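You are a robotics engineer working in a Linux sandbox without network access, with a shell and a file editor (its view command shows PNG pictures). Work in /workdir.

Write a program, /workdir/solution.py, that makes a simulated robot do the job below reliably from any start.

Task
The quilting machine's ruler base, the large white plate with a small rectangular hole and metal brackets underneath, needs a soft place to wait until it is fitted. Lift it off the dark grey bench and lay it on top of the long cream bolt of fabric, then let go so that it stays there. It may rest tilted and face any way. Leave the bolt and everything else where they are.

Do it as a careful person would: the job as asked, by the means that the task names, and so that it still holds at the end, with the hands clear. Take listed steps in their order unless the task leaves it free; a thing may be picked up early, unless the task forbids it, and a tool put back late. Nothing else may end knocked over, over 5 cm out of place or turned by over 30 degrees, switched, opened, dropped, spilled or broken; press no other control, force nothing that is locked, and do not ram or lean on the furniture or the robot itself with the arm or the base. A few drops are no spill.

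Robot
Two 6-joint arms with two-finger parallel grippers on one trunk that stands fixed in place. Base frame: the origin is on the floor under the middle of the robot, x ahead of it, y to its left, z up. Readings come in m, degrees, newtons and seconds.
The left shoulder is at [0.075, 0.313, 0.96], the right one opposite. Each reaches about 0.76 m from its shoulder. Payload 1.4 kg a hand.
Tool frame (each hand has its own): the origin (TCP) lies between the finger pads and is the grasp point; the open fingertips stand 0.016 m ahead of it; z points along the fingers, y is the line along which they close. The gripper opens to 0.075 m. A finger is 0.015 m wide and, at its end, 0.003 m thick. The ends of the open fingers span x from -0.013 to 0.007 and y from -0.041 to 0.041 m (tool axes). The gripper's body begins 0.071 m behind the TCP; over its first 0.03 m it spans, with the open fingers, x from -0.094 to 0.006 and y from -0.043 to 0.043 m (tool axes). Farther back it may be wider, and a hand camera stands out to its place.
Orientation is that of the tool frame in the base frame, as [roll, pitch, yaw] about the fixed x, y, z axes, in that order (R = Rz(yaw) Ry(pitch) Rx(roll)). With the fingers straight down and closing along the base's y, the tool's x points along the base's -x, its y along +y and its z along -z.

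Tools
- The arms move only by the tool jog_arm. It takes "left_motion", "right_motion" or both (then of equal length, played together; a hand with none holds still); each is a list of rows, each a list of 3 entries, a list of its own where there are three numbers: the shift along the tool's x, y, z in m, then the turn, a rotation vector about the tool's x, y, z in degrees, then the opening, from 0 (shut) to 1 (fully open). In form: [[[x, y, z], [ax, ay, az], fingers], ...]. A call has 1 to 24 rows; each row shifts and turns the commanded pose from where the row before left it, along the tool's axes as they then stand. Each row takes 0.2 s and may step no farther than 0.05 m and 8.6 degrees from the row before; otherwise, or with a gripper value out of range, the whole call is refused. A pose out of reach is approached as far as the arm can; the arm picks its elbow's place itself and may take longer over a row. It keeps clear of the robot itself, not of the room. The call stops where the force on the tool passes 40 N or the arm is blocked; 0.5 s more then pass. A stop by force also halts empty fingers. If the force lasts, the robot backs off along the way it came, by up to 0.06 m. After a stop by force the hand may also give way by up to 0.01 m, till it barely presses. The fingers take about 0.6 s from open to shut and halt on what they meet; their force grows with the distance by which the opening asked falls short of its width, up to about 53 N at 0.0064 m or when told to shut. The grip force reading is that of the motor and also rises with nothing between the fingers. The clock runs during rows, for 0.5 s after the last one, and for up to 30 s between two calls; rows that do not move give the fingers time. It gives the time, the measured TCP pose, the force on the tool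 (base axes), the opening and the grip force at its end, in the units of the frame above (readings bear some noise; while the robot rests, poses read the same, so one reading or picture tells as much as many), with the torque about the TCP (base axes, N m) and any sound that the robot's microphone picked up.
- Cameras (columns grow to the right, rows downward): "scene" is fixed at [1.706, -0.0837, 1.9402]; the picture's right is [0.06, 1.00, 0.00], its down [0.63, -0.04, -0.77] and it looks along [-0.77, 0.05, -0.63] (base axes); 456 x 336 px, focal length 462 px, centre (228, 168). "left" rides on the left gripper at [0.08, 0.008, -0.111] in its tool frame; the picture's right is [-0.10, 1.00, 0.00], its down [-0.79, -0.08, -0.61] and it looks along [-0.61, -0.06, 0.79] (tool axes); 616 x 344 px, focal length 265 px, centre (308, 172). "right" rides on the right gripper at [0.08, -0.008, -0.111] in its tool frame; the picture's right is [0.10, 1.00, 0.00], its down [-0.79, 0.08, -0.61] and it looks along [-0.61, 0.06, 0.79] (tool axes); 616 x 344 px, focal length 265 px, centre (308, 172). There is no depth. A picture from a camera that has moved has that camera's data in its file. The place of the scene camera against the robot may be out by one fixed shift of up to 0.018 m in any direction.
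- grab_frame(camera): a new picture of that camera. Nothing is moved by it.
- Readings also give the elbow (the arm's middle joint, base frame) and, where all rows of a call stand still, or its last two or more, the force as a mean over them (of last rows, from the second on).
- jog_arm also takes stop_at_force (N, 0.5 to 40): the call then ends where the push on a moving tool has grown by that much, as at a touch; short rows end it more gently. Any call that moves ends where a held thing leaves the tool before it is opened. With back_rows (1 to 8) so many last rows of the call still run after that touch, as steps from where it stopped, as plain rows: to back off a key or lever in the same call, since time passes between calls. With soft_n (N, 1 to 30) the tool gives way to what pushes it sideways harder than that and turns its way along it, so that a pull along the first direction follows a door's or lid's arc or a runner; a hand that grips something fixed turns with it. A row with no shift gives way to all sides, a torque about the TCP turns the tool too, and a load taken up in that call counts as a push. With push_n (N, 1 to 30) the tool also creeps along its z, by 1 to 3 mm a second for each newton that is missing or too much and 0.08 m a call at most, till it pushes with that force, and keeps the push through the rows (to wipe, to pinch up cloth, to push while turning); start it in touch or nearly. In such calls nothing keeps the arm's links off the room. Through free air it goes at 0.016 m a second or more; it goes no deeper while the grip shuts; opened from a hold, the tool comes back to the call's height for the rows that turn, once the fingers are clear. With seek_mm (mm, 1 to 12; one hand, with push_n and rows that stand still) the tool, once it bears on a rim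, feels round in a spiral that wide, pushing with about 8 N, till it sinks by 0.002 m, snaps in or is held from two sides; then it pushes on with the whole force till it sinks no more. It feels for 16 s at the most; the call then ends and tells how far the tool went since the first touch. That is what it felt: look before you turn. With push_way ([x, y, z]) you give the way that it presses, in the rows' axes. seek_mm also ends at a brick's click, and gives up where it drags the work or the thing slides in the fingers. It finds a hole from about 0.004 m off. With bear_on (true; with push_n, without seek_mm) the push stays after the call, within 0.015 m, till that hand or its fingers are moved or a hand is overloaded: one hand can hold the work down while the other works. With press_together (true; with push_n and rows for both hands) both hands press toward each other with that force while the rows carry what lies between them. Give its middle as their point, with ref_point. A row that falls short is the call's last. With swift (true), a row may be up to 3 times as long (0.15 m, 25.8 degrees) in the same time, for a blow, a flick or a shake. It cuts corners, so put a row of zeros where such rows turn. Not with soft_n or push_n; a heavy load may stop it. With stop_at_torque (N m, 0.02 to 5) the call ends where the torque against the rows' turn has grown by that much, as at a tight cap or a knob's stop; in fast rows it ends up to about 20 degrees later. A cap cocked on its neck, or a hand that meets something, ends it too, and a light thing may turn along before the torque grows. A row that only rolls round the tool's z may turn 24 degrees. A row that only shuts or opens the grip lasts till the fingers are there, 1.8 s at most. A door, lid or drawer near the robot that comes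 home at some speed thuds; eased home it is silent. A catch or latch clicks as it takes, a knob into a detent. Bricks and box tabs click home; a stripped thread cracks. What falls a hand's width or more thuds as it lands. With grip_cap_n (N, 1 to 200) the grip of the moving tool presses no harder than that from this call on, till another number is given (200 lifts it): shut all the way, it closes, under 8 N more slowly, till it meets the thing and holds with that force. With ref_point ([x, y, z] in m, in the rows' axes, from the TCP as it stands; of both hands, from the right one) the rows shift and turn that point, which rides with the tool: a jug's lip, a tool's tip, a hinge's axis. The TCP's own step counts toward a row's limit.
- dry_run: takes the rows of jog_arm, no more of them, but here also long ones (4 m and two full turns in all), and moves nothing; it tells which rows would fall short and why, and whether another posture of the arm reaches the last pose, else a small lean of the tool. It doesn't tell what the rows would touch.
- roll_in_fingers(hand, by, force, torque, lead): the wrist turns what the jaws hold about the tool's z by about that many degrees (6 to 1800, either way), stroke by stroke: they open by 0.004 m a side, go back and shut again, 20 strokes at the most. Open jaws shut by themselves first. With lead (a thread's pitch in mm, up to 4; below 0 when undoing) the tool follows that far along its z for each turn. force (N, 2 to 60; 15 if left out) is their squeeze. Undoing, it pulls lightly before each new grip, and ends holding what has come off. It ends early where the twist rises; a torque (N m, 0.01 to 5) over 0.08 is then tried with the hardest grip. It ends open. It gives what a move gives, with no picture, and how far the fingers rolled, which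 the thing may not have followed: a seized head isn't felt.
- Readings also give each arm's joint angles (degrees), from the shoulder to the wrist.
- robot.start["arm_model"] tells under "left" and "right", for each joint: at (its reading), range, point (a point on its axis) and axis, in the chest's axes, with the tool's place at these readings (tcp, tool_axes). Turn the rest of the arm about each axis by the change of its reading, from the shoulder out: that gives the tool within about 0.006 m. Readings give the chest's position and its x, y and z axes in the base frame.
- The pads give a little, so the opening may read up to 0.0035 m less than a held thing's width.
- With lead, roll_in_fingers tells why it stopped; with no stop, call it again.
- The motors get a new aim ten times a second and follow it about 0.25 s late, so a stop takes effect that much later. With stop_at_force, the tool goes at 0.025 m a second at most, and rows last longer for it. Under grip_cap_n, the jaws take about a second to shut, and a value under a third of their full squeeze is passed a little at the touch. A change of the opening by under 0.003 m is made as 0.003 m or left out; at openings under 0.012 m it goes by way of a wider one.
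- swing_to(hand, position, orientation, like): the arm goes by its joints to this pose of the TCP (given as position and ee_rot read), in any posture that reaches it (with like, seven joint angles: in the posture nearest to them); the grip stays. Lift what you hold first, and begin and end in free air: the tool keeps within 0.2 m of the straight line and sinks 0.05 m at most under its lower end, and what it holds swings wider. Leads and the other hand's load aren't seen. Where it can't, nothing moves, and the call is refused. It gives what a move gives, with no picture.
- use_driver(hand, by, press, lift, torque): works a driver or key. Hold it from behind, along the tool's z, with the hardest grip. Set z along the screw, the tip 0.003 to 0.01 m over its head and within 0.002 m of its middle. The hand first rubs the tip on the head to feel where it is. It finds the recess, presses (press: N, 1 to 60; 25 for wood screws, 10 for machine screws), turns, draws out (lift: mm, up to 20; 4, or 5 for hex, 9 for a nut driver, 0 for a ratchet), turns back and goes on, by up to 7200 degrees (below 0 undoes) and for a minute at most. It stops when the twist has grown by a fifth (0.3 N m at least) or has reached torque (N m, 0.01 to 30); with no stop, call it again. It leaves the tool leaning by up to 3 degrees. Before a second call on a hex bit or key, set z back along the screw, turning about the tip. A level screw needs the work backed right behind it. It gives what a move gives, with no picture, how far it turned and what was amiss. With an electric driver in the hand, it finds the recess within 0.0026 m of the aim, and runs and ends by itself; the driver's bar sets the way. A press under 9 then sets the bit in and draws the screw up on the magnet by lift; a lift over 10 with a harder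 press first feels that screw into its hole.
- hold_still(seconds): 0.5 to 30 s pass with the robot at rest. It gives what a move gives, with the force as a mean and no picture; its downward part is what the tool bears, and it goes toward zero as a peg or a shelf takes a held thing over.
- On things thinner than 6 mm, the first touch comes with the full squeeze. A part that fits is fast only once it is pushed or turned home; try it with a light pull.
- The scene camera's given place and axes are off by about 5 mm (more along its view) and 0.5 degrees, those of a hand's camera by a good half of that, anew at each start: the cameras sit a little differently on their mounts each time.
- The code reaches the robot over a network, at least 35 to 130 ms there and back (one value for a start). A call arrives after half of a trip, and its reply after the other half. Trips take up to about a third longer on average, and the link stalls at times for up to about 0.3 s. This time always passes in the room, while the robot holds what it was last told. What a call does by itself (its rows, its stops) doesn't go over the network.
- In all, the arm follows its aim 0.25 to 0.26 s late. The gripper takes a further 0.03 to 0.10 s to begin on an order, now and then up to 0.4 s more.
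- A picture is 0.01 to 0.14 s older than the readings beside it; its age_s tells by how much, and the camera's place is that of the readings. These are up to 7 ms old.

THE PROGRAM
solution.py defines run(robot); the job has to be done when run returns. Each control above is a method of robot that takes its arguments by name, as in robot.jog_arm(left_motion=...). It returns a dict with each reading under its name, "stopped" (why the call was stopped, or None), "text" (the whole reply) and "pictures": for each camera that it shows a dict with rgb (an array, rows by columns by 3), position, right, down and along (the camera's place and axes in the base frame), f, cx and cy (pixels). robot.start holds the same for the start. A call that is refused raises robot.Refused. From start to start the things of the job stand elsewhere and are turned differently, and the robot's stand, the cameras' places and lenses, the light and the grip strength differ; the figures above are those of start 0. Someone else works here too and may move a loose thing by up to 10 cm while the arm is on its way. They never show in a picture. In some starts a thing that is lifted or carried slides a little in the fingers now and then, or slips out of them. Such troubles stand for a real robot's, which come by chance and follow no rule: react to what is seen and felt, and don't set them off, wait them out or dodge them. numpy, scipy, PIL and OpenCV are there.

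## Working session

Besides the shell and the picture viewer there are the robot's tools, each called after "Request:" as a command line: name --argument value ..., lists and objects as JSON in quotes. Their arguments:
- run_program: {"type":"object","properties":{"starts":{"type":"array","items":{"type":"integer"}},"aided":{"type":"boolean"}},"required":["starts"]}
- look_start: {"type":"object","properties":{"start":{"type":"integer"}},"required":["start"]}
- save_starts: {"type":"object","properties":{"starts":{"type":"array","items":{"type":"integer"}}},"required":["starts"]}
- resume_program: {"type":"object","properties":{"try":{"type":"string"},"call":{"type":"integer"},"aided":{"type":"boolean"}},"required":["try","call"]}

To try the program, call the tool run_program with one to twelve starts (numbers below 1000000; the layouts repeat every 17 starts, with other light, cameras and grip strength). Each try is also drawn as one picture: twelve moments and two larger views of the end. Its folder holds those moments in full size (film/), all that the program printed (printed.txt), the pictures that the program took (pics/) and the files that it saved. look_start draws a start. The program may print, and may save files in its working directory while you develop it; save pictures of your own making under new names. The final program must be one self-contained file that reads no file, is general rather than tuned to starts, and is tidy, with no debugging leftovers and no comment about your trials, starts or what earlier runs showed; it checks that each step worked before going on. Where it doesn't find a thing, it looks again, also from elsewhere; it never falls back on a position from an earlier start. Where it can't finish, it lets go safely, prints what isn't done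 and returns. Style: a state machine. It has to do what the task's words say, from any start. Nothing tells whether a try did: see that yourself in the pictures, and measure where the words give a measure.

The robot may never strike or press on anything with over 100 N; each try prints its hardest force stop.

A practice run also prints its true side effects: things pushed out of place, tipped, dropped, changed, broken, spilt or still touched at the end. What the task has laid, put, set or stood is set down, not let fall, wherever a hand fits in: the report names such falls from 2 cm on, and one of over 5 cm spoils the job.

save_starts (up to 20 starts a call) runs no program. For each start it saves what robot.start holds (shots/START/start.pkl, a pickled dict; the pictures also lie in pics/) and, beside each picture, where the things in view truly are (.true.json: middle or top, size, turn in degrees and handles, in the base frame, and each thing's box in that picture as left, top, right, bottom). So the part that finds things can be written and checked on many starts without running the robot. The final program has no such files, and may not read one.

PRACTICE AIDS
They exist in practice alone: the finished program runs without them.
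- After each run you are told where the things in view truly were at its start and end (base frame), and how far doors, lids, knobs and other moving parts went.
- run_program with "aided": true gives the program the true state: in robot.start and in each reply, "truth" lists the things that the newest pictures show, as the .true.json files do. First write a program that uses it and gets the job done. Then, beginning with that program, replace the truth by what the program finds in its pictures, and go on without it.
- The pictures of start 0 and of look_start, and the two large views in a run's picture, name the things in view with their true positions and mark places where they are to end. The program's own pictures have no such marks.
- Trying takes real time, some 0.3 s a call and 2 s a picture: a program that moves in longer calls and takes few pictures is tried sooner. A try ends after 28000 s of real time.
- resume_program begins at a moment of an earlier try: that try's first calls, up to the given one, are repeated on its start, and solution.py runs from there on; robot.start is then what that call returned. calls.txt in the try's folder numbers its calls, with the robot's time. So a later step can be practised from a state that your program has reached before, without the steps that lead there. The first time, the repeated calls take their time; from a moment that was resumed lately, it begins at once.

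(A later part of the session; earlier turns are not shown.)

```bash
cd /workdir; cut -c1-215 runs/015_start2/log.txt | sed -n '8,200p'
```

```text
      jog_a r t 7.0 q [  3.4 -37.6  91.6  71.5  82.2 -92.4] off [ 1.8 -6.7 -0.   1.5 -1.2 -4.1] e [ 0.033 -0.008 -0.019] w 0.0749 0.0 F [-0.4, -0.7, 2.3]  
      jog_a r t 8.0 q [  5.8 -44.3  91.5  72.8  81.6 -95.8] off [-0.6  0.   0.1  0.2 -0.6 -0.7] e [-0.     0.     0.001] w 0.0749 0.1 F [-0.4, -1.1, 4.3]  
approach t=8.0 cpu=2.1
      jog_a l t 13.3 q [-50.8 -11.4  98.5  77.2  17.   -4.2] off [ 0.2 -0.   0.5  0.2 -0.5 -0. ] e [0.    0.003 0.001] w 0.0601 0.1 F [0.0, -0.5, -0.6]  
     truth | ruler base [0.528, 0.263, 0.974] yaw 3.0 tilt 25 | fabric bolt [0.622, -0.188, 0.967] yaw -18.0 tilt 0
   v2 align q 0.85 [-0.002  0.001 -0.001] [ 0.2  3.2 -0.9]
   v3 look 2 | [0.526 0.256 1.012] yaw 2.2 tilt 25.2 q 1.42 d 0.05 | [ 0.614 -0.179  0.945] yaw -18.1 tilt 0.2 q 1.24 d 0.05
   v4 align q 0.44 [-0.005  0.016 -0.   ] [ 2.4 -2.7  0.9]
take t=13.3 cpu=2.9
      jog_a l t 15.5 q [-52.6  -4.4 110.7  72.7  16.3 -15.2] off [-0.5  0.8 -0.3  0.7  0.4 -1.2] e [ 0.001 -0.003  0.003] w 0.0601 0.1 F [0.0, -4.7, -1.1]  
      jog_a l t 16.3 q [-53.   -3.4 110.5  73.8  16.4 -17. ] off [-0.4  0.3 -0.3  0.1  0.6 -0.2] e [ 0.    -0.003  0.001] w 0.0601 0.0 F [-0.8, -6.7, -2.8]  
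     truth | ruler base [0.528, 0.263, 0.974] yaw 3.0 tilt 25 | fabric bolt [0.622, -0.188, 0.967] yaw -18.0 tilt 0
   v5 look 2 | [0.526 0.256 1.012] yaw 2.1 tilt 25.2 q 1.43 d 0.05 | [ 0.614 -0.179  0.945] yaw -18.1 tilt 0.2 q 1.24 d 0.05
      jog_a l t 19.1 q [-33.   -9.6 127.2  14.1  25.6  34.9] off [ 0.4 -0.2  0.8 -1.5  0.5  1.2] e [-0.001  0.002  0.002] w 0.0601 0.0 F [-0.2, 3.4, 2.9]  
      jog_a l t 19.9 q [-32.6  -9.6 128.3  12.1  26.1  36.3] off [ 0.3 -0.3  0.3 -0.7  0.4  0.6] e [-0.001  0.001 -0.   ] w 0.0601 0.0 F [2.7, 4.2, 0.9]  
     truth | ruler base [0.528, 0.263, 0.974] yaw 3.0 tilt 25 | fabric bolt [0.622, -0.188, 0.967] yaw -18.0 tilt 0
   v6 look 2 | [0.526 0.255 1.012] yaw 2.1 tilt 25.2 q 1.35 d 0.08 | [ 0.614 -0.179  0.945] yaw -18.1 tilt 0.2 q 1.23 d 0.06
      jog_a l t 22.3 q [-32.6  -9.6 128.4  12.3  27.1  35.1] off [ 0.3 -0.3  0.2 -0.9 -0.6  1.8] e [ 0.     0.003 -0.004] w 0.0058 51.0 F [0.0, 2.3, 0.1]  
lift t=22.3 cpu=3.2
      swing l t 23.1 q [-32.6  -9.6 128.4  12.1  26.9  34.8] off [ 0.1 -1.4 -1.4 -4.2 -4.9  1.5] e [-0.     0.006 -0.029] w 0.0058 50.6 F [-2.5, -3.5, -6.7]  
      swing l t 24.0 q [-32.6  -9.7 128.1  10.5  25.8  35.1] off [ 0.  -2.4 -2.6 -6.1 -8.3  0.5] e [ 0.004  0.009 -0.047] w 0.0065 50.2 F [3.3, 2.8, -7.2]  
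      swing l t 25.0 q [-32.6 -10.2 126.4  13.8  25.9  35.1] off [ 0.  -2.7 -3.5 -6.1 -8.4  0.5] e [ 0.004  0.009 -0.053] w 0.0065 50.8 F [0.4, -1.2, -12.5]  
      swing l t 25.8 q [-32.6 -10.8 123.3  17.8  26.6  35. ] off [ 0.  -2.7 -3.3 -6.2 -8.8  0.6] e [ 0.005  0.011 -0.054] w 0.0065 51.3 F [0.7, -0.3, -12.2]  
      swing l t 26.7 q [-32.5 -11.2 120.3  21.6  26.9  35.1] off [-0.  -2.6 -3.3 -6.4 -8.9  0.5] e [ 0.006  0.011 -0.054] w 0.0065 50.5 F [-3.2, -3.3, -12.7]  
      swing l t 27.5 q [-32.5 -11.4 117.5  24.7  26.9  35.1] off [-0.1 -2.7 -3.5 -6.2 -8.8  0.5] e [ 0.007  0.012 -0.055] w 0.0065 51.4 F [0.8, -0.9, -12.3]  
      swing l t 28.4 q [-32.6 -11.5 113.9  28.4  27.   35. ] off [ 0.  -2.6 -3.1 -6.6 -8.9  0.6] e [ 0.009  0.013 -0.053] w 0.0065 51.1 F [-0.9, -1.8, -12.6]  
      swing l t 29.2 q [-32.6 -11.5 111.8  30.6  27.1  35. ] off [ 0.  -2.5 -3.4 -6.3 -9.   0.6] e [ 0.009  0.013 -0.054] w 0.0065 50.8 F [-1.0, -2.2, -12.7]  
carry t=29.2 cpu=3.2
     truth | ruler base [0.524, 0.264, 1.044] yaw 3.0 tilt 27 | fabric bolt [0.622, -0.188, 0.967] yaw -18.0 tilt 0
   v7 look 2 | [0.526 0.257 1.082] yaw 2.5 tilt 27.4 q 1.24 d 0.09 | [ 0.614 -0.179  0.945] yaw -18.0 tilt 0.2 q 1.23 d 0.06
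   plan left bolt=True cost 1.14 grip [-0.133  0.079 -0.002] hd -40.5 droop 2.6 roll 1.8 along -0.02 skew 40 goal [ 0.585 -0.202  1.057] yaw 32.0 tilt 25.2
      swing l t 30.4 q [-32.4 -12.1 112.3  27.9  27.2  36.8] off [ 0.1 -2.9 -1.8 -8.  -8.7  1.4] e [ 0.011  0.015 -0.049] w 0.0065 51.4 F [2.2, 5.1, -4.0]  
      swing l t 31.3 q [-32.3 -13.  114.2  24.8  27.4  39.1] off [ 0.3 -3.  -1.5 -9.4 -8.6  1.8] e [ 0.011  0.015 -0.05 ] w 0.0065 51.0 F [2.7, 4.7, -5.1]  
      swing l t 32.1 q [-32.  -14.1 116.7  20.3  27.4  42. ] off [ 0.2 -2.9 -1.9 -9.4 -8.3  1.5] e [ 0.011  0.015 -0.05 ] w 0.0065 50.9 F [4.3, 4.7, -6.2]  
      swing l t 33.0 q [-29.8 -15.4 118.8  16.   28.4  45.5] off [ 0.1 -2.8 -2.3 -9.4 -6.7  1.2] e [ 0.009  0.012 -0.05 ] w 0.0065 51.0 F [-1.2, 0.6, -9.4]  
      swing l t 33.8 q [-27.8 -16.5 120.4  13.1  30.7  48.1] off [  0.2  -2.6  -2.5 -10.   -6.    1.3] e [ 0.007  0.011 -0.053] w 0.0065 50.6 F [-0.2, 1.7, -8.5]  
      swing l t 34.7 q [-25.5 -16.9 121.   11.7  33.3  50.1] off [  0.1  -3.   -2.  -11.6  -5.5   1.7] e [ 0.007  0.01  -0.057] w 0.0065 51.1 F [2.5, 3.6, -6.8]  
      swing l t 35.5 q [-23.3 -17.6 122.4   9.   35.5  52.8] off [  0.1  -3.1  -2.4 -11.9  -4.6   1.2] e [ 0.006  0.009 -0.061] w 0.0065 50.7 F [4.1, 5.5, -4.8]  
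      swing l t 36.4 q [-21.3 -18.1 123.3   6.9  38.   54.6] off [  0.3  -3.3  -2.5 -12.2  -3.9   1.2] e [ 0.005  0.009 -0.065] w 0.0065 51.1 F [0.7, 2.6, -5.5]  
      swing l t 37.2 q [-18.8 -18.9 124.3   5.5  41.2  56.3] off [  0.2  -3.1  -2.8 -13.   -3.8   1.2] e [ 0.004  0.008 -0.07 ] w 0.0065 51.3 F [2.7, 3.1, -5.7]  
      swing l t 38.1 q [-16.6 -19.1 124.6   4.5  43.6  57.9] off [  0.4  -3.3  -2.6 -13.9  -3.1   1.1] e [ 0.004  0.008 -0.075] w 0.0065 51.1 F [6.1, 3.2, -6.7]  
      swing l t 38.9 q [-14.  -19.4 124.9   3.7  46.7  59.2] off [  0.2  -3.4  -2.5 -15.   -2.8   1.2] e [ 0.004  0.007 -0.08 ] w 0.0065 51.1 F [5.2, 3.3, -4.4]  
      swing l t 39.8 q [-11.5 -19.6 125.7   2.1  49.9  60.6] off [  0.2  -3.6  -2.9 -15.2  -2.8   1.1] e [ 0.005  0.007 -0.087] w 0.0065 50.7 F [4.5, 2.8, -6.7]  
      swing l t 40.6 q [ -9.1 -19.8 125.9   1.8  52.8  61.4] off [  0.2  -3.6  -2.9 -16.4  -2.5   1.4] e [ 0.005  0.007 -0.094] w 0.0065 50.8 F [1.7, 1.2, -7.1]  
      swing l t 41.5 q [ -6.7 -19.8 126.    0.6  55.4  62.6] off [  0.3  -3.7  -2.8 -16.7  -1.9   1.4] e [ 0.006  0.007 -0.098] w 0.0065 51.2 F [0.8, 1.0, -9.2]  
      swing l t 42.3 q [ -4.1 -19.9 126.2  -0.2  58.4  63.9] off [  0.3  -3.6  -3.  -17.3  -1.6   1.2] e [ 0.006  0.006 -0.103] w 0.0065 50.7 F [3.3, 2.1, -3.9]  
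      swing l t 43.1 q [ -1.4 -19.9 126.5  -0.7  62.1  64.7] off [  0.1  -3.5  -3.3 -18.   -2.    1.4] e [ 0.006  0.005 -0.11 ] w 0.0065 50.8 F [-0.1, 1.0, -7.0]  
      swing l t 44.0 q [  1.1 -19.9 126.4  -1.3  64.7  66. ] off [  0.1  -3.2  -3.3 -18.6  -1.5   1.1] e [ 0.005  0.005 -0.114] w 0.0065 50.9 F [-0.4, 0.5, -8.5]  
      swing l t 44.9 q [  3.4 -19.9 126.4  -1.7  67.5  66.5] off [  0.3  -2.7  -3.6 -19.3  -1.1   1.4] e [ 0.004  0.005 -0.118] w 0.0065 51.2 F [-5.9, 1.9, -11.8]  
carry t=44.9 cpu=3.5
     truth | ruler base [0.581, 0.135, 1.061] yaw 12.0 tilt 23 | fabric bolt [0.622, -0.188, 0.967] yaw -18.0 tilt 0
   v8 look 2 | [0.584 0.129 1.099] yaw 11.8 tilt 23.6 q 1.21 d 0.09 | [ 0.616 -0.179  0.945] yaw -18.0 tilt 0.2 q 1.18 d 0.05
   plan left bolt=True cost 1.16 grip [-0.135  0.08  -0.008] hd -40.2 droop 1.7 roll 0.4 along -0.02 skew 40 goal [ 0.588 -0.202  1.057] yaw 32.0 tilt 25.2
      swing l t 46.0 q [  6.5 -19.8 126.6  -2.5  71.4  66.7] off [  0.2  -2.9  -3.5 -19.1  -0.8   0.6] e [ 0.004  0.003 -0.119] w 0.0065 50.6 F [-0.5, 1.2, -6.1]  
      swing l t 47.1 q [  9.  -19.1 126.6  -2.8  74.4  66.9] off [  0.3  -2.9  -3.8 -19.5  -0.5   1. ] e [ 0.003  0.003 -0.126] w 0.0065 51.1 F [-0.2, 2.5, -5.7]  
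      swing l t 48.0 q [ 11.8 -18.4 126.5  -2.9  78.   67.1] off [  0.1  -2.8  -4.3 -20.1  -0.7   1.5] e [ 0.003  0.003 -0.134] w 0.0065 50.7 F [-6.6, 1.9, -12.5]  
      swing l t 48.8 q [ 14.2 -17.5 126.4  -3.4  80.9  68.3] off [  0.2  -2.9  -4.9 -20.3  -0.5   1.3] e [ 0.003  0.002 -0.143] w 0.0065 50.8 F [-4.2, 2.6, -6.1]  
      swing l t 49.7 q [ 16.8 -16.5 125.3  -4.   84.   69.3] off [  0.1  -2.9  -4.7 -20.3  -0.4   1.1] e [ 0.004  0.001 -0.144] w 0.0065 51.5 F [-0.2, 1.5, -5.5]  
      swing l t 50.5 q [ 19.1 -15.5 124.7  -4.5  86.9  69.8] off [  0.2  -2.9  -5.  -20.3  -0.2   1.3] e [ 0.004  0.001 -0.148] w 0.0065 51.2 F [-4.3, 2.2, -8.9]  
      swing l t 51.4 q [ 21.5 -14.5 123.7  -4.6  89.9  70.4] off [  0.1  -2.8  -4.9 -20.6  -0.2   1.4] e [ 0.005  0.    -0.149] w 0.0065 51.3 F [-6.4, 2.8, -11.2]  
      swing l t 52.2 q [ 23.9 -13.2 122.9  -4.8  92.8  71.6] off [  0.1  -2.9  -5.1 -20.7  -0.1   1. ] e [ 0.004 -0.    -0.153] w 0.0065 51.1 F [-4.1, 3.8, -11.3]  
      swing l t 53.1 q [ 26.1 -11.8 121.5  -5.   95.2  71.8] off [  0.1  -3.1  -4.9 -20.7   0.3   1.5] e [ 0.005 -0.002 -0.153] w 0.0065 50.7 F [-6.8, 3.9, -12.6]  
      swing l t 53.9 q [ 28.2 -10.6 120.6  -5.2  97.9  72.9] off [  0.2  -3.   -5.  -20.7   0.6   1.2] e [ 0.004 -0.002 -0.154] w 0.0065 50.7 F [-5.5, 4.8, -13.7]  
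      swing l t 54.7 q [ 30.3  -9.1 119.4  -5.7 100.6  73.6] off [  0.3  -3.1  -5.1 -20.2   0.8   1.2] e [ 0.005 -0.003 -0.155] w 0.0065 51.0 F [-4.6, 3.9, -15.2]  
      swing l t 55.6 q [ 33.2  -7.3 117.6  -5.5 104.1  74.4] off [  0.3  -3.   -5.  -20.2   1.    1.3] e [ 0.004 -0.003 -0.153] w 0.0065 51.5 F [-4.6, 3.5, -11.3]  
      swing l t 56.4 q [ 35.9  -5.2 115.7  -5.3 107.3  75.5] off [  0.3  -3.   -5.  -20.1   1.5   1.1] e [ 0.003 -0.005 -0.154] w 0.0065 51.4 F [-4.5, 3.9, -13.0]  
      swing l t 57.3 q [ 38.5  -3.  113.5  -5.3 110.7  76.6] off [  0.2  -3.   -5.  -19.6   1.6   0.9] e [ 0.002 -0.006 -0.151] w 0.0065 51.2 F [-4.6, 4.6, -11.0]  
      swing l t 58.1 q [ 40.9  -0.7 111.2  -5.1 114.1  77.1] off [  0.3  -3.   -5.  -19.    1.7   1.3] e [ 0.002 -0.005 -0.149] w 0.0065 51.1 F [-4.2, 5.9, -12.3]  
carry t=58.1 cpu=3.6
     truth | ruler base [0.605, -0.024, 1.055] yaw 22.0 tilt 24 | fabric bolt [0.622, -0.188, 0.967] yaw -18.0 tilt 0
   v9 look 2 | [ 0.611 -0.031  1.094] yaw 21.4 tilt 24.0 q 1.29 d 0.09 | [ 0.619 -0.18   0.945] yaw -18.2 tilt 0.1 q 0.72 d 0.06
   plan left bolt=True cost 1.20 grip [-0.135  0.084 -0.01 ] hd -39.4 droop 1.4 roll -0.7 along -0.02 skew 40 goal [ 0.59  -0.204  1.057] yaw 31.8 tilt 25.2
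      swing l t 59.3 q [ 43.8   2.3 107.5  -4.7 117.9  77.7] off [  0.3  -3.1  -4.7 -18.    2.3   1. ] e [ 0.002 -0.007 -0.142] w 0.0065 51.4 F [-5.1, 7.0, -12.7]  
      swing l t 60.2 q [ 46.5   5.1 104.4  -3.6 121.6  78.7] off [  0.1  -3.1  -4.6 -17.4   2.2   1. ] e [ 0.    -0.007 -0.139] w 0.0065 50.8 F [-7.6, 9.9, -14.5]  
      swing l t 61.0 q [ 48.6   8.  101.3  -2.6 124.6  79.7] off [  0.3  -3.1  -4.9 -16.5   2.6   1.1] e [ 0.    -0.006 -0.136] w 0.0065 50.6 F [-4.2, 6.7, -11.0]  
      swing l t 61.9 q [ 50.7  10.7  97.6  -0.7 127.5  80.8] off [  0.2  -3.1  -4.6 -16.4   2.7   1. ] e [-0.001 -0.007 -0.133] w 0.0065 50.7 F [-8.1, 9.9, -14.8]  
      swing l t 62.8 q [ 52.5  13.3  94.6   0.1 129.7  81.4] off [  0.1  -3.2  -4.7 -15.3   3.    1.3] e [-0.002 -0.008 -0.13 ] w 0.0065 50.7 F [-3.9, 5.3, -11.3]  
      swing l t 63.6 q [ 54.2  15.8  91.1   2.  131.9  82.5] off [  0.   -3.1  -4.6 -15.    3.3   1.3] e [-0.004 -0.009 -0.127] w 0.0065 51.0 F [-6.1, 9.7, -12.8]  
      swing l t 64.5 q [ 55.3  17.9  88.1   3.7 133.4  83.6] off [  0.2  -3.   -4.8 -14.6   3.8   1.2] e [-0.003 -0.008 -0.125] w 0.0065 50.8 F [-4.8, 8.8, -12.5]  
      swing l t 65.3 q [ 56.6  20.6  84.1   6.  135.6  84.6] off [  0.2  -3.2  -4.2 -14.8   3.8   1.1] e [-0.003 -0.009 -0.121] w 0.0065 50.5 F [-6.5, 12.2, -14.8]  
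      swing l t 66.2 q [ 57.6  22.5  81.3   7.5 136.7  85.4] off [  0.3  -3.1  -4.2 -14.5   4.3   1.1] e [-0.003 -0.009 -0.12 ] w 0.0065 51.6 F [-5.1, 10.1, -13.9]  
      swing l t 67.0 q [ 58.7  24.6  78.5   8.6 138.2  85.9] off [  0.2  -3.   -4.6 -13.7   4.6   1.4] e [-0.004 -0.01  -0.119] w 0.0065 50.6 F [-3.2, 7.0, -11.6]  
      swing l t 67.9 q [ 59.8  26.9  75.   10.3 139.8  86.7] off [  0.1  -3.   -4.5 -13.1   4.6   1.5] e [-0.004 -0.011 -0.116] w 0.0065 51.3 F [-7.0, 12.3, -13.9]  
      swing l t 68.8 q [ 60.4  28.8  72.1  12.1 140.9  87.5] off [  0.3  -3.   -4.6 -12.8   4.8   1.6] e [-0.004 -0.011 -0.115] w 0.0065 51.5 F [-2.1, 6.3, -9.2]  
      swing l t 69.6 q [ 61.3  30.9  68.7  13.7 142.   88.2] off [  0.2  -3.2  -4.4 -12.3   5.    1.7] e [-0.004 -0.012 -0.113] w 0.0065 50.7 F [-4.0, 9.9, -12.2]  
      swing l t 70.5 q [ 62.   33.   65.1  16.3 143.2  89.3] off [  0.2  -3.2  -4.2 -12.5   5.1   1.5] e [-0.004 -0.013 -0.111] w 0.0065 51.0 F [-6.3, 14.2, -14.5]  
      swing l t 71.3 q [ 62.6  34.7  62.3  17.7 143.9  89.8] off [  0.2  -3.3  -4.  -12.2   5.3   1.6] e [-0.004 -0.014 -0.11 ] w 0.0065 50.8 F [-4.1, 11.5, -12.8]  
      swing l t 72.2 q [ 63.   36.2  59.6  19.7 144.4  90.9] off [  0.3  -3.2  -4.1 -12.2   5.7   1.1] e [-0.004 -0.014 -0.109] w 0.0065 50.9 F [-3.8, 11.0, -13.4]  
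      swing l t 73.0 q [ 63.7  38.   56.9  20.6 145.5  90.9] off [  0.2  -3.1  -4.5 -11.2   5.6   1.7] e [-0.004 -0.015 -0.108] w 0.0065 51.1 F [-5.4, 13.4, -14.9]  
      swing l t 73.8 q [ 64.   39.5  53.6  23.6 145.7  92. ] off [  0.2  -3.3  -3.5 -12.5   6.    1.1] e [-0.005 -0.015 -0.106] w 0.0065 51.1 F [-5.0, 12.9, -13.1]  
carry t=73.8 cpu=3.9
     truth | ruler base [0.581, -0.199, 1.047] yaw 32.0 tilt 25 | fabric bolt [0.622, -0.188, 0.967] yaw -18.0 tilt 0
     search bolt 33540 [ 0.615 -0.181  0.945] yaw -18.3 tilt 0.0 q 0.52 d 0.20
   v10 look 2 | [ 0.588 -0.206  1.088] yaw 31.7 tilt 24.8 q 1.17 d 0.08 | [ 0.616 -0.182  0.945] yaw -18.1 tilt 0.0 q 0.48 d 0.28
   plan left bolt=True cost 1.22 grip [-0.134  0.085 -0.008] hd -38.8 droop 2.0 roll -2.0 along -0.02 skew 40 goal [ 0.587 -0.205  1.057] yaw 31.9 tilt 25.2
set_down t=73.8 cpu=5.0
      swing l t 76.1 q [ 64.1  39.3  55.3  22.3 145.7  92. ] off [  0.2  -3.6  -2.4 -13.6   6.1   0.9] e [-0.005 -0.014 -0.105] w 0.0065 50.8 F [0.2, 2.0, -8.4]  
      swing l t 77.0 q [ 64.2  39.1  58.9  18.4 146.3  91.3] off [  0.2  -3.8  -2.7 -13.    5.9   0.9] e [-0.005 -0.014 -0.108] w 0.0065 51.0 F [3.1, -6.7, -4.2]  
      swing l t 77.8 q [ 64.4  39.1  61.8  14.6 146.7  90.5] off [  0.2  -4.   -2.6 -12.3   5.9   1.1] e [-0.005 -0.015 -0.106] w 0.0065 51.0 F [0.9, 0.1, -6.4]  
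      swing l t 78.7 q [ 64.4  39.   62.5  13.4 146.9  90.5] off [  0.2  -3.9  -2.4 -12.1   5.8   0.8] e [-0.004 -0.015 -0.102] w 0.0065 50.8 F [2.0, -6.9, -4.6]  
      swing l t 79.5 q [ 64.5  39.   62.6  13.2 146.9  90. ] off [ 0.1 -3.3 -1.7 -9.5  4.6  1. ] e [-0.005 -0.011 -0.082] w 0.0065 51.2 F [1.6, -3.8, -3.7]  
      swing l t 80.3 q [ 64.5  39.   63.1  12.8 147.   89.3] off [ 0.  -2.6 -1.4 -6.8  3.4  1.4] e [-0.004 -0.007 -0.063] w 0.0065 51.0 F [4.3, -8.4, -0.3]  
      swing l t 81.1 q [ 64.4  39.   63.2  12.7 147.1  89.5] off [ 0.1 -2.  -0.7 -4.3  2.2  0.9] e [-0.003 -0.004 -0.042] w 0.0065 51.6 F [-0.4, 0.1, -3.3]  
      swing l t 82.1 q [ 64.5  39.   63.3  13.  147.2  89.3] off [-0.1 -1.3  0.  -2.3  0.9  0.8] e [-0.002 -0.003 -0.023] w 0.0061 50.9 F [1.8, -4.3, 0.5]  
      swing l t 82.9 q [ 64.6  38.7  63.7  13.6 146.9  89.1] off [-0.2 -0.4  0.4 -0.6  0.1  0.7] e [-0.001 -0.002 -0.004] w 0.0058 51.5 F [1.1, -5.0, 1.9]  
      swing l t 83.7 q [ 64.6  38.8  63.7  13.7 146.9  89. ] off [ 0.  -0.1  0.  -0.1  0.   0.1] e [-0.    -0.    -0.001] w 0.0058 50.6 F [-0.2, 1.1, 0.8]  
      swing l t 84.5 q [ 64.6  38.7  63.7  13.7 146.9  89. ] off [ 0.   0.1 -0.  -0.   0.   0. ] e [-0.  0.  0.] w 0.0058 50.9 F [1.2, -2.4, 1.3]  
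     truth | ruler base [0.581, -0.203, 1.021] yaw 31.0 tilt 24 | fabric bolt [0.622, -0.188, 0.967] yaw -18.0 tilt 0
     search bolt 33540 [ 0.627 -0.183  0.945] yaw -18.5 tilt 0.0 q 0.54 d 0.15
   v11 look 2 | [ 0.586 -0.211  1.062] yaw 30.3 tilt 24.3 q 1.19 d 0.07 | [ 0.625 -0.182  0.945] yaw -18.5 tilt 0.0 q 0.54 d 0.16
let_go t=84.5 cpu=6.2
      jog_a l t 88.0 q [ 64.6  38.7  63.8  13.6 146.9  89. ] off [ 0.   0.1 -0.1  0.1  0.   0. ] e [-0.  0.  0.] w 0.0598 0.0 F [0.6, -0.5, 0.1]  
      jog_a l t 90.9 q [ 74.9  30.9  70.6  25.4 155.4  99.8] off [ 0.1 -1.3 -0.   0.5  0.5  0.5] e [ 0.002 -0.004 -0.012] w 0.0598 0.1 F [1.5, 1.7, -2.8]  
survey t=90.9 cpu=6.2
     truth | ruler base [0.582, -0.203, 1.016] yaw 31.0 tilt 26 | fabric bolt [0.622, -0.188, 0.966] yaw -18.0 tilt 0
     search bolt 33540 [ 0.617 -0.184  0.945] yaw -17.3 tilt 0.0 q 0.54 d 0.19
   v12 look 2 | [ 0.588 -0.212  1.057] yaw 30.5 tilt 26.1 q 1.30 d 0.04 | [ 0.617 -0.182  0.945] yaw -17.7 tilt 0.0 q 0.52 d 0.24
finish t=90.9 cpu=7.3
      jog_a l t 98.0 q [ 27.9  -7.2  55.   54.6 144.  100.9] off [ -38.7   27.     7.8   24.9 -133.1  -10.5] e [-0.046  0.041  0.155] w 0.0598 0.1 F [-0.8, -0.8, -2.8]  
      jog_a l t 103.5 q [-11.7  11.8  42.6  66.7  57.7  93.8] off [  0.9   8.   20.2  12.8 -46.8  -3.4] e [0.03  0.058 0.074] w 0.0598 0.1 F [0.1, -0.4, 2.2]  
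      jog_a l t 106.5 q [-11.3  19.1  62.3  79.1  11.4  91. ] off [ 0.5  0.7  0.5  0.4 -0.5 -0.6] e [-0.002  0.002  0.005] w 0.0598 0.0 F [0.6, -1.2, 1.6]  
survey t=106.5 cpu=7.7
     truth | ruler base [0.582, -0.203, 1.016] yaw 31.0 tilt 26 | fabric bolt [0.622, -0.188, 0.966] yaw -18.0 tilt 0
     search bolt 33540 [ 0.618 -0.181  0.945] yaw -18.1 tilt 0.0 q 0.54 d 0.23
   v13 align q 0.83 [ 0.002 -0.002 -0.001] [-3.6  0.  -5.3]
   v14 look 3 | [ 0.588 -0.212  1.057] yaw 30.5 tilt 25.4 q 1.68 d 0.09 | [ 0.618 -0.181  0.945] yaw -18.0 tilt 0.0 q 0.77 d 0.21
finish t=106.5 cpu=9.1
```

View /workdir/runs/015_start2/film.png

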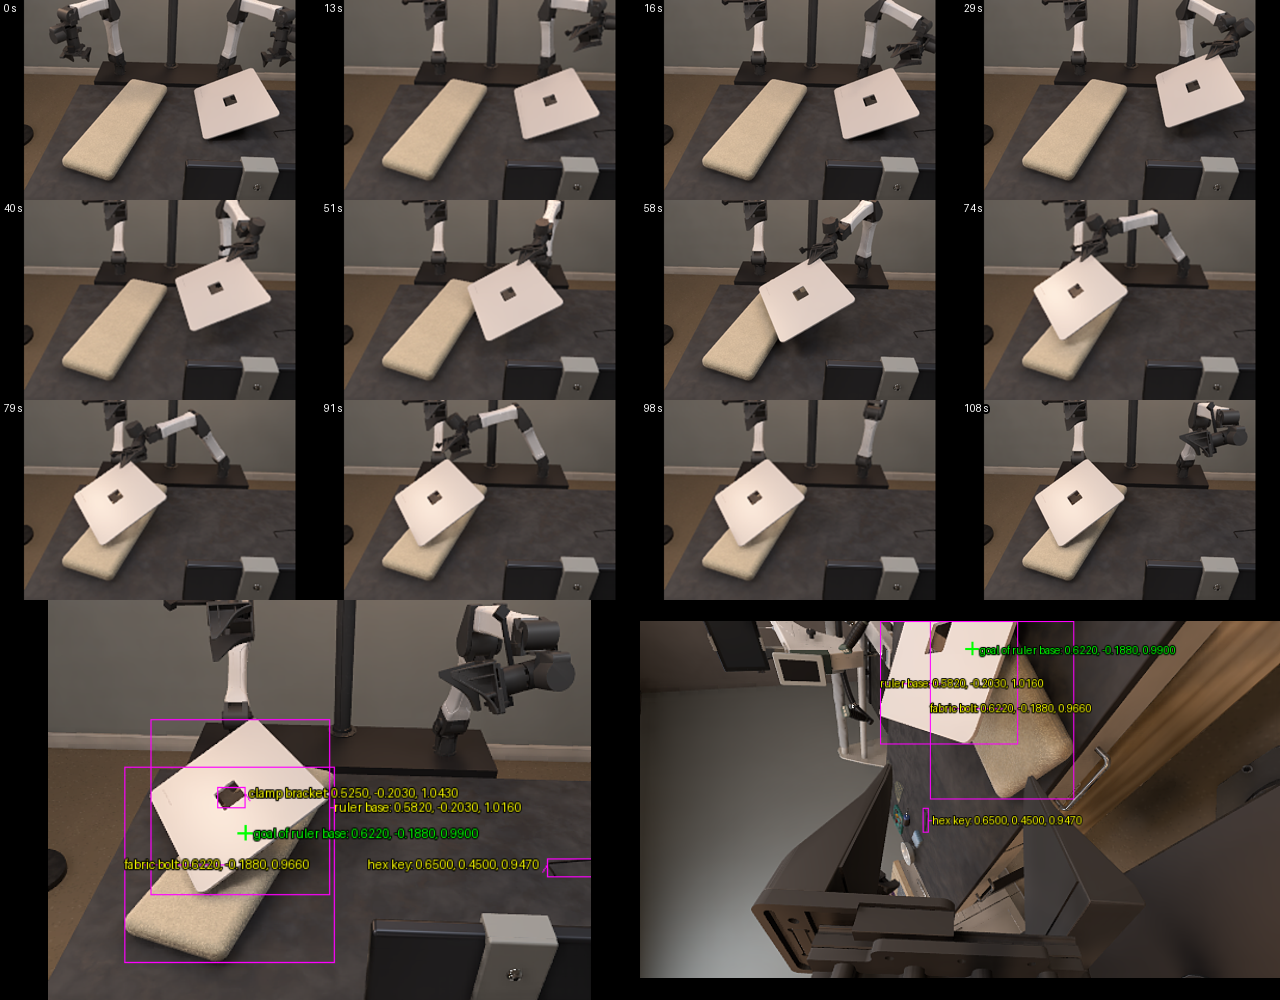

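Request:
run_program --starts '[0,1,3,4,5,6,7,8]' --aided true

```text
start 0: the program ran to its end; ended at 108 s after 103 calls; force stops 0; side effects: none; picture: runs/016_start0/film.png
truly, at the start (base frame, m): ruler base middle [0.528, 0.263, 0.974], turned 3.0 degrees; fabric bolt middle [0.647, -0.126, 0.967], turned 153.0 degrees; clamp bracket middle [0.478, 0.29, 1.001], slid to 0.0 (shut -0.002, open 0.0); left bench drawer middle [0.525, 0.474, 0.847], slid to 0.0 (shut 0.0, open 0.34); hex key middle [0.65, 0.45, 0.947], turned -80.0 degrees; terry wiping pad middle [0.65, 0.59, 0.956]
truly, at the end (base frame, m): ruler base middle [0.631, -0.135, 1.016], turned 31.0 degrees; fabric bolt middle [0.647, -0.126, 0.966], turned 153.0 degrees; clamp bracket middle [0.574, -0.135, 1.043], slid to 0.0 (shut -0.002, open 0.0); knurled clamp knob middle [0.564, -0.123, 1.0], turned to 1.9 degrees (shut 0.0, open 1584.0)
truly, parts that move: clamp bracket slides from -2 (shut) to 0 (open) mm: 0 at the start, 0 to 0 on the way, 0 at the end; left bench drawer slides from 0 (shut) to 340 (open) mm: 0 at the start, 0 to 0 on the way, 0 at the end; knurled clamp knob turns from 0 (shut) to 1584 (open) degrees: 0 at the start, 0 to 1.9 on the way, 1.9 at the end; right bench drawer slides from 0 (shut) to 340 (open) mm: 0 at the start, 0 to 0 on the way, 0 at the end
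Done: the ruler base lies on the bolt.

start 1: the program ran to its end; ended at 99 s after 100 calls; force stops 0; side effects: none; picture: runs/016_start1/film.png
truly, at the start (base frame, m): ruler base middle [0.528, 0.263, 0.974], turned 3.0 degrees; fabric bolt middle [0.586, -0.223, 0.967], turned 114.0 degrees; clamp bracket middle [0.478, 0.29, 1.001], slid to 0.0 (shut -0.002, open 0.0); left bench drawer middle [0.525, 0.474, 0.847], slid to 0.0 (shut 0.0, open 0.34); terry wiping pad middle [0.65, 0.59, 0.956]
truly, at the end (base frame, m): ruler base middle [0.578, -0.209, 1.017], turned 21.0 degrees; fabric bolt middle [0.586, -0.223, 0.966], turned 114.0 degrees; clamp bracket middle [0.522, -0.199, 1.043], slid to -0.0 (shut -0.002, open 0.0); knurled clamp knob middle [0.515, -0.185, 1.0], turned to 1.9 degrees (shut 0.0, open 1584.0)
truly, parts that move: clamp bracket slides from -2 (shut) to 0 (open) mm: 0 at the start, 0 to 0 on the way, -0 at the end; left bench drawer slides from 0 (shut) to 340 (open) mm: 0 at the start, 0 to 0 on the way, 0 at the end; knurled clamp knob turns from 0 (shut) to 1584 (open) degrees: 0 at the start, 0 to 2.5 on the way, 1.9 at the end; right bench drawer slides from 0 (shut) to 340 (open) mm: 0 at the start, 0 to 0 on the way, 0 at the end
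Done: the ruler base lies on the bolt.

start 3: the program ran to its end; ended at 99 s after 101 calls; force stops 0; side effects: none; picture: runs/016_start3/film.png
truly, at the start (base frame, m): ruler base middle [0.528, 0.263, 0.974], turned 3.0 degrees; fabric bolt middle [0.709, -0.194, 0.967], turned 144.0 degrees; clamp bracket middle [0.478, 0.29, 1.001], slid to 0.0 (shut -0.002, open 0.0); left bench drawer middle [0.525, 0.474, 0.847], slid to 0.0 (shut 0.0, open 0.34); terry wiping pad middle [0.65, 0.59, 0.956]
truly, at the end (base frame, m): ruler base middle [0.655, -0.172, 1.016], turned 26.0 degrees; fabric bolt middle [0.709, -0.194, 0.966], turned 144.0 degrees; clamp bracket middle [0.598, -0.167, 1.043], slid to 0.0 (shut -0.002, open 0.0); knurled clamp knob middle [0.589, -0.154, 1.0], turned to 1.0 degrees (shut 0.0, open 1584.0)
truly, parts that move: clamp bracket slides from -2 (shut) to 0 (open) mm: 0 at the start, 0 to 0 on the way, 0 at the end; left bench drawer slides from 0 (shut) to 340 (open) mm: 0 at the start, 0 to 0 on the way, 0 at the end; knurled clamp knob turns from 0 (shut) to 1584 (open) degrees: 0 at the start, 0 to 1.3 on the way, 1 at the end; right bench drawer slides from 0 (shut) to 340 (open) mm: 0 at the start, 0 to 0 on the way, 0 at the end
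Done: the ruler base lies on the bolt.

start 4: the program ran to its end; ended at 81 s after 84 calls; force stops 0; side effects: none; picture: runs/016_start4/film.png
truly, at the start (base frame, m): ruler base middle [0.531, 0.27, 0.974], turned -8.0 degrees; fabric bolt middle [0.592, -0.216, 0.967], turned -156.0 degrees; clamp bracket middle [0.487, 0.306, 1.001], slid to 0.0 (shut -0.002, open 0.0); left bench drawer middle [0.525, 0.474, 0.847], slid to 0.0 (shut 0.0, open 0.34); hex key middle [0.65, 0.45, 0.947], turned -80.0 degrees
truly, at the end (base frame, m): ruler base middle [0.615, -0.209, 1.017], turned -61.0 degrees; fabric bolt middle [0.592, -0.216, 0.966], turned -156.0 degrees; clamp bracket middle [0.617, -0.152, 1.043], slid to 0.0 (shut -0.002, open 0.0)
truly, parts that move: clamp bracket slides from -2 (shut) to 0 (open) mm: 0 at the start, 0 to 0 on the way, 0 at the end; left bench drawer slides from 0 (shut) to 340 (open) mm: 0 at the start, 0 to 0 on the way, 0 at the end; right bench drawer slides from 0 (shut) to 340 (open) mm: 0 at the start, 0 to 0 on the way, 0 at the end; knurled clamp knob turns from 0 (shut) to 1584 (open) degrees: 0 at the start, 0 to 0 on the way, 0 at the end
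Done: the ruler base lies on the bolt.

start 5: the program ran to its end; ended at 95 s after 99 calls; force stops 0; side effects: none; picture: runs/016_start5/film.png
truly, at the start (base frame, m): ruler base middle [0.578, 0.263, 0.974], turned 3.0 degrees; fabric bolt middle [0.767, -0.182, 0.967], turned 154.0 degrees; knurled clamp knob middle [0.525, 0.305, 0.958], turned to 0.0 degrees (shut 0.0, open 1584.0); left bench drawer middle [0.575, 0.474, 0.847], slid to 0.0 (shut 0.0, open 0.34)
truly, at the end (base frame, m): ruler base middle [0.673, -0.155, 1.016], turned 27.0 degrees; fabric bolt middle [0.767, -0.182, 0.966], turned 154.0 degrees; clamp bracket middle [0.617, -0.151, 1.043], slid to 0.0 (shut -0.002, open 0.0); knurled clamp knob middle [0.608, -0.139, 1.0], turned to 1.5 degrees (shut 0.0, open 1584.0)
truly, parts that move: knurled clamp knob turns from 0 (shut) to 1584 (open) degrees: 0 at the start, 0 to 2.9 on the way, 1.5 at the end; left bench drawer slides from 0 (shut) to 340 (open) mm: 0 at the start, 0 to 0 on the way, 0 at the end; clamp bracket slides from -2 (shut) to 0 (open) mm: 0 at the start, 0 to 0 on the way, 0 at the end; right bench drawer slides from 0 (shut) to 340 (open) mm: 0 at the start, 0 to 0 on the way, 0 at the end
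Done: the ruler base lies on the bolt.

start 6: the program ran to its end; ended at 75 s after 76 calls; force stops 0; side effects: none; picture: runs/016_start6/film.png
truly, at the start (base frame, m): ruler base middle [0.578, 0.263, 0.974], turned 3.0 degrees; fabric bolt middle [0.688, -0.178, 0.967], turned -99.0 degrees; knurled clamp knob middle [0.525, 0.305, 0.958], turned to 0.0 degrees (shut 0.0, open 1584.0); left bench drawer middle [0.575, 0.474, 0.847], slid to 0.0 (shut 0.0, open 0.34)
truly, at the end (base frame, m): ruler base middle [0.684, -0.177, 1.017], turned -15.0 degrees; fabric bolt middle [0.688, -0.181, 0.966], turned -98.0 degrees; clamp bracket middle [0.644, -0.136, 1.043], slid to 0.0 (shut -0.002, open 0.0); knurled clamp knob middle [0.646, -0.121, 1.0], turned to 0.0 degrees (shut 0.0, open 1584.0)
truly, parts that move: knurled clamp knob turns from 0 (shut) to 1584 (open) degrees: 0 at the start, 0 to 0 on the way, 0 at the end; left bench drawer slides from 0 (shut) to 340 (open) mm: 0 at the start, 0 to 0 on the way, 0 at the end; clamp bracket slides from -2 (shut) to 0 (open) mm: 0 at the start, -0.1 to 0 on the way, 0 at the end; right bench drawer slides from 0 (shut) to 340 (open) mm: 0 at the start, 0 to 0 on the way, 0 at the end
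Done: the ruler base lies on the bolt.

start 7: the program ran to its end; ended at 127 s after 112 calls; force stops 0; side effects: none; picture: runs/016_start7/film.png
truly, at the start (base frame, m): ruler base middle [0.578, 0.213, 0.974], turned 3.0 degrees; fabric bolt middle [0.798, -0.216, 0.967], turned 22.0 degrees; clamp bracket middle [0.528, 0.24, 1.001], slid to 0.0 (shut -0.002, open 0.0); knurled clamp knob middle [0.525, 0.255, 0.958], turned to 0.0 degrees (shut 0.0, open 1584.0); left bench drawer middle [0.575, 0.424, 0.847], slid to 0.0 (shut 0.0, open 0.34); hex key middle [0.7, 0.4, 0.947], turned -80.0 degrees
truly, at the end (base frame, m): ruler base middle [0.743, -0.27, 1.017], turned -24.0 degrees; fabric bolt middle [0.798, -0.216, 0.966], turned 22.0 degrees
truly, parts that move: clamp bracket slides from -2 (shut) to 0 (open) mm: 0 at the start, 0 to 0 on the way, 0 at the end; knurled clamp knob turns from 0 (shut) to 1584 (open) degrees: 0 at the start, 0 to 0.1 on the way, 0.1 at the end; left bench drawer slides from 0 (shut) to 340 (open) mm: 0 at the start, 0 to 0 on the way, 0 at the end; right bench drawer slides from 0 (shut) to 340 (open) mm: 0 at the start, 0 to 0 on the way, 0 at the end
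carry: the plate can't be brought to its goal in this grip
Done: the ruler base lies on the bolt.

start 8: the program ran to its end; ended at 88 s after 89 calls; force stops 0; side effects: none; picture: runs/016_start8/film.png
truly, at the start (base frame, m): ruler base middle [0.528, 0.263, 0.974], turned 3.0 degrees; fabric bolt middle [0.694, -0.083, 0.967], turned 11.0 degrees; clamp bracket middle [0.478, 0.29, 1.001], slid to 0.0 (shut -0.002, open 0.0); left bench drawer middle [0.525, 0.474, 0.847], slid to 0.0 (shut 0.0, open 0.34); hex key middle [0.65, 0.45, 0.947], turned -80.0 degrees; terry wiping pad middle [0.65, 0.59, 0.956]
truly, at the end (base frame, m): ruler base middle [0.676, -0.104, 1.017], turned -50.0 degrees; fabric bolt middle [0.694, -0.083, 0.966], turned 11.0 degrees
truly, parts that move: clamp bracket slides from -2 (shut) to 0 (open) mm: 0 at the start, 0 to 0 on the way, 0 at the end; left bench drawer slides from 0 (shut) to 340 (open) mm: 0 at the start, 0 to 0 on the way, 0 at the end; knurled clamp knob turns from 0 (shut) to 1584 (open) degrees: 0 at the start, 0 to 0 on the way, 0 at the end; right bench drawer slides from 0 (shut) to 340 (open) mm: 0 at the start, 0 to 0 on the way, 0 at the end
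Done: the ruler base lies on the bolt.
```

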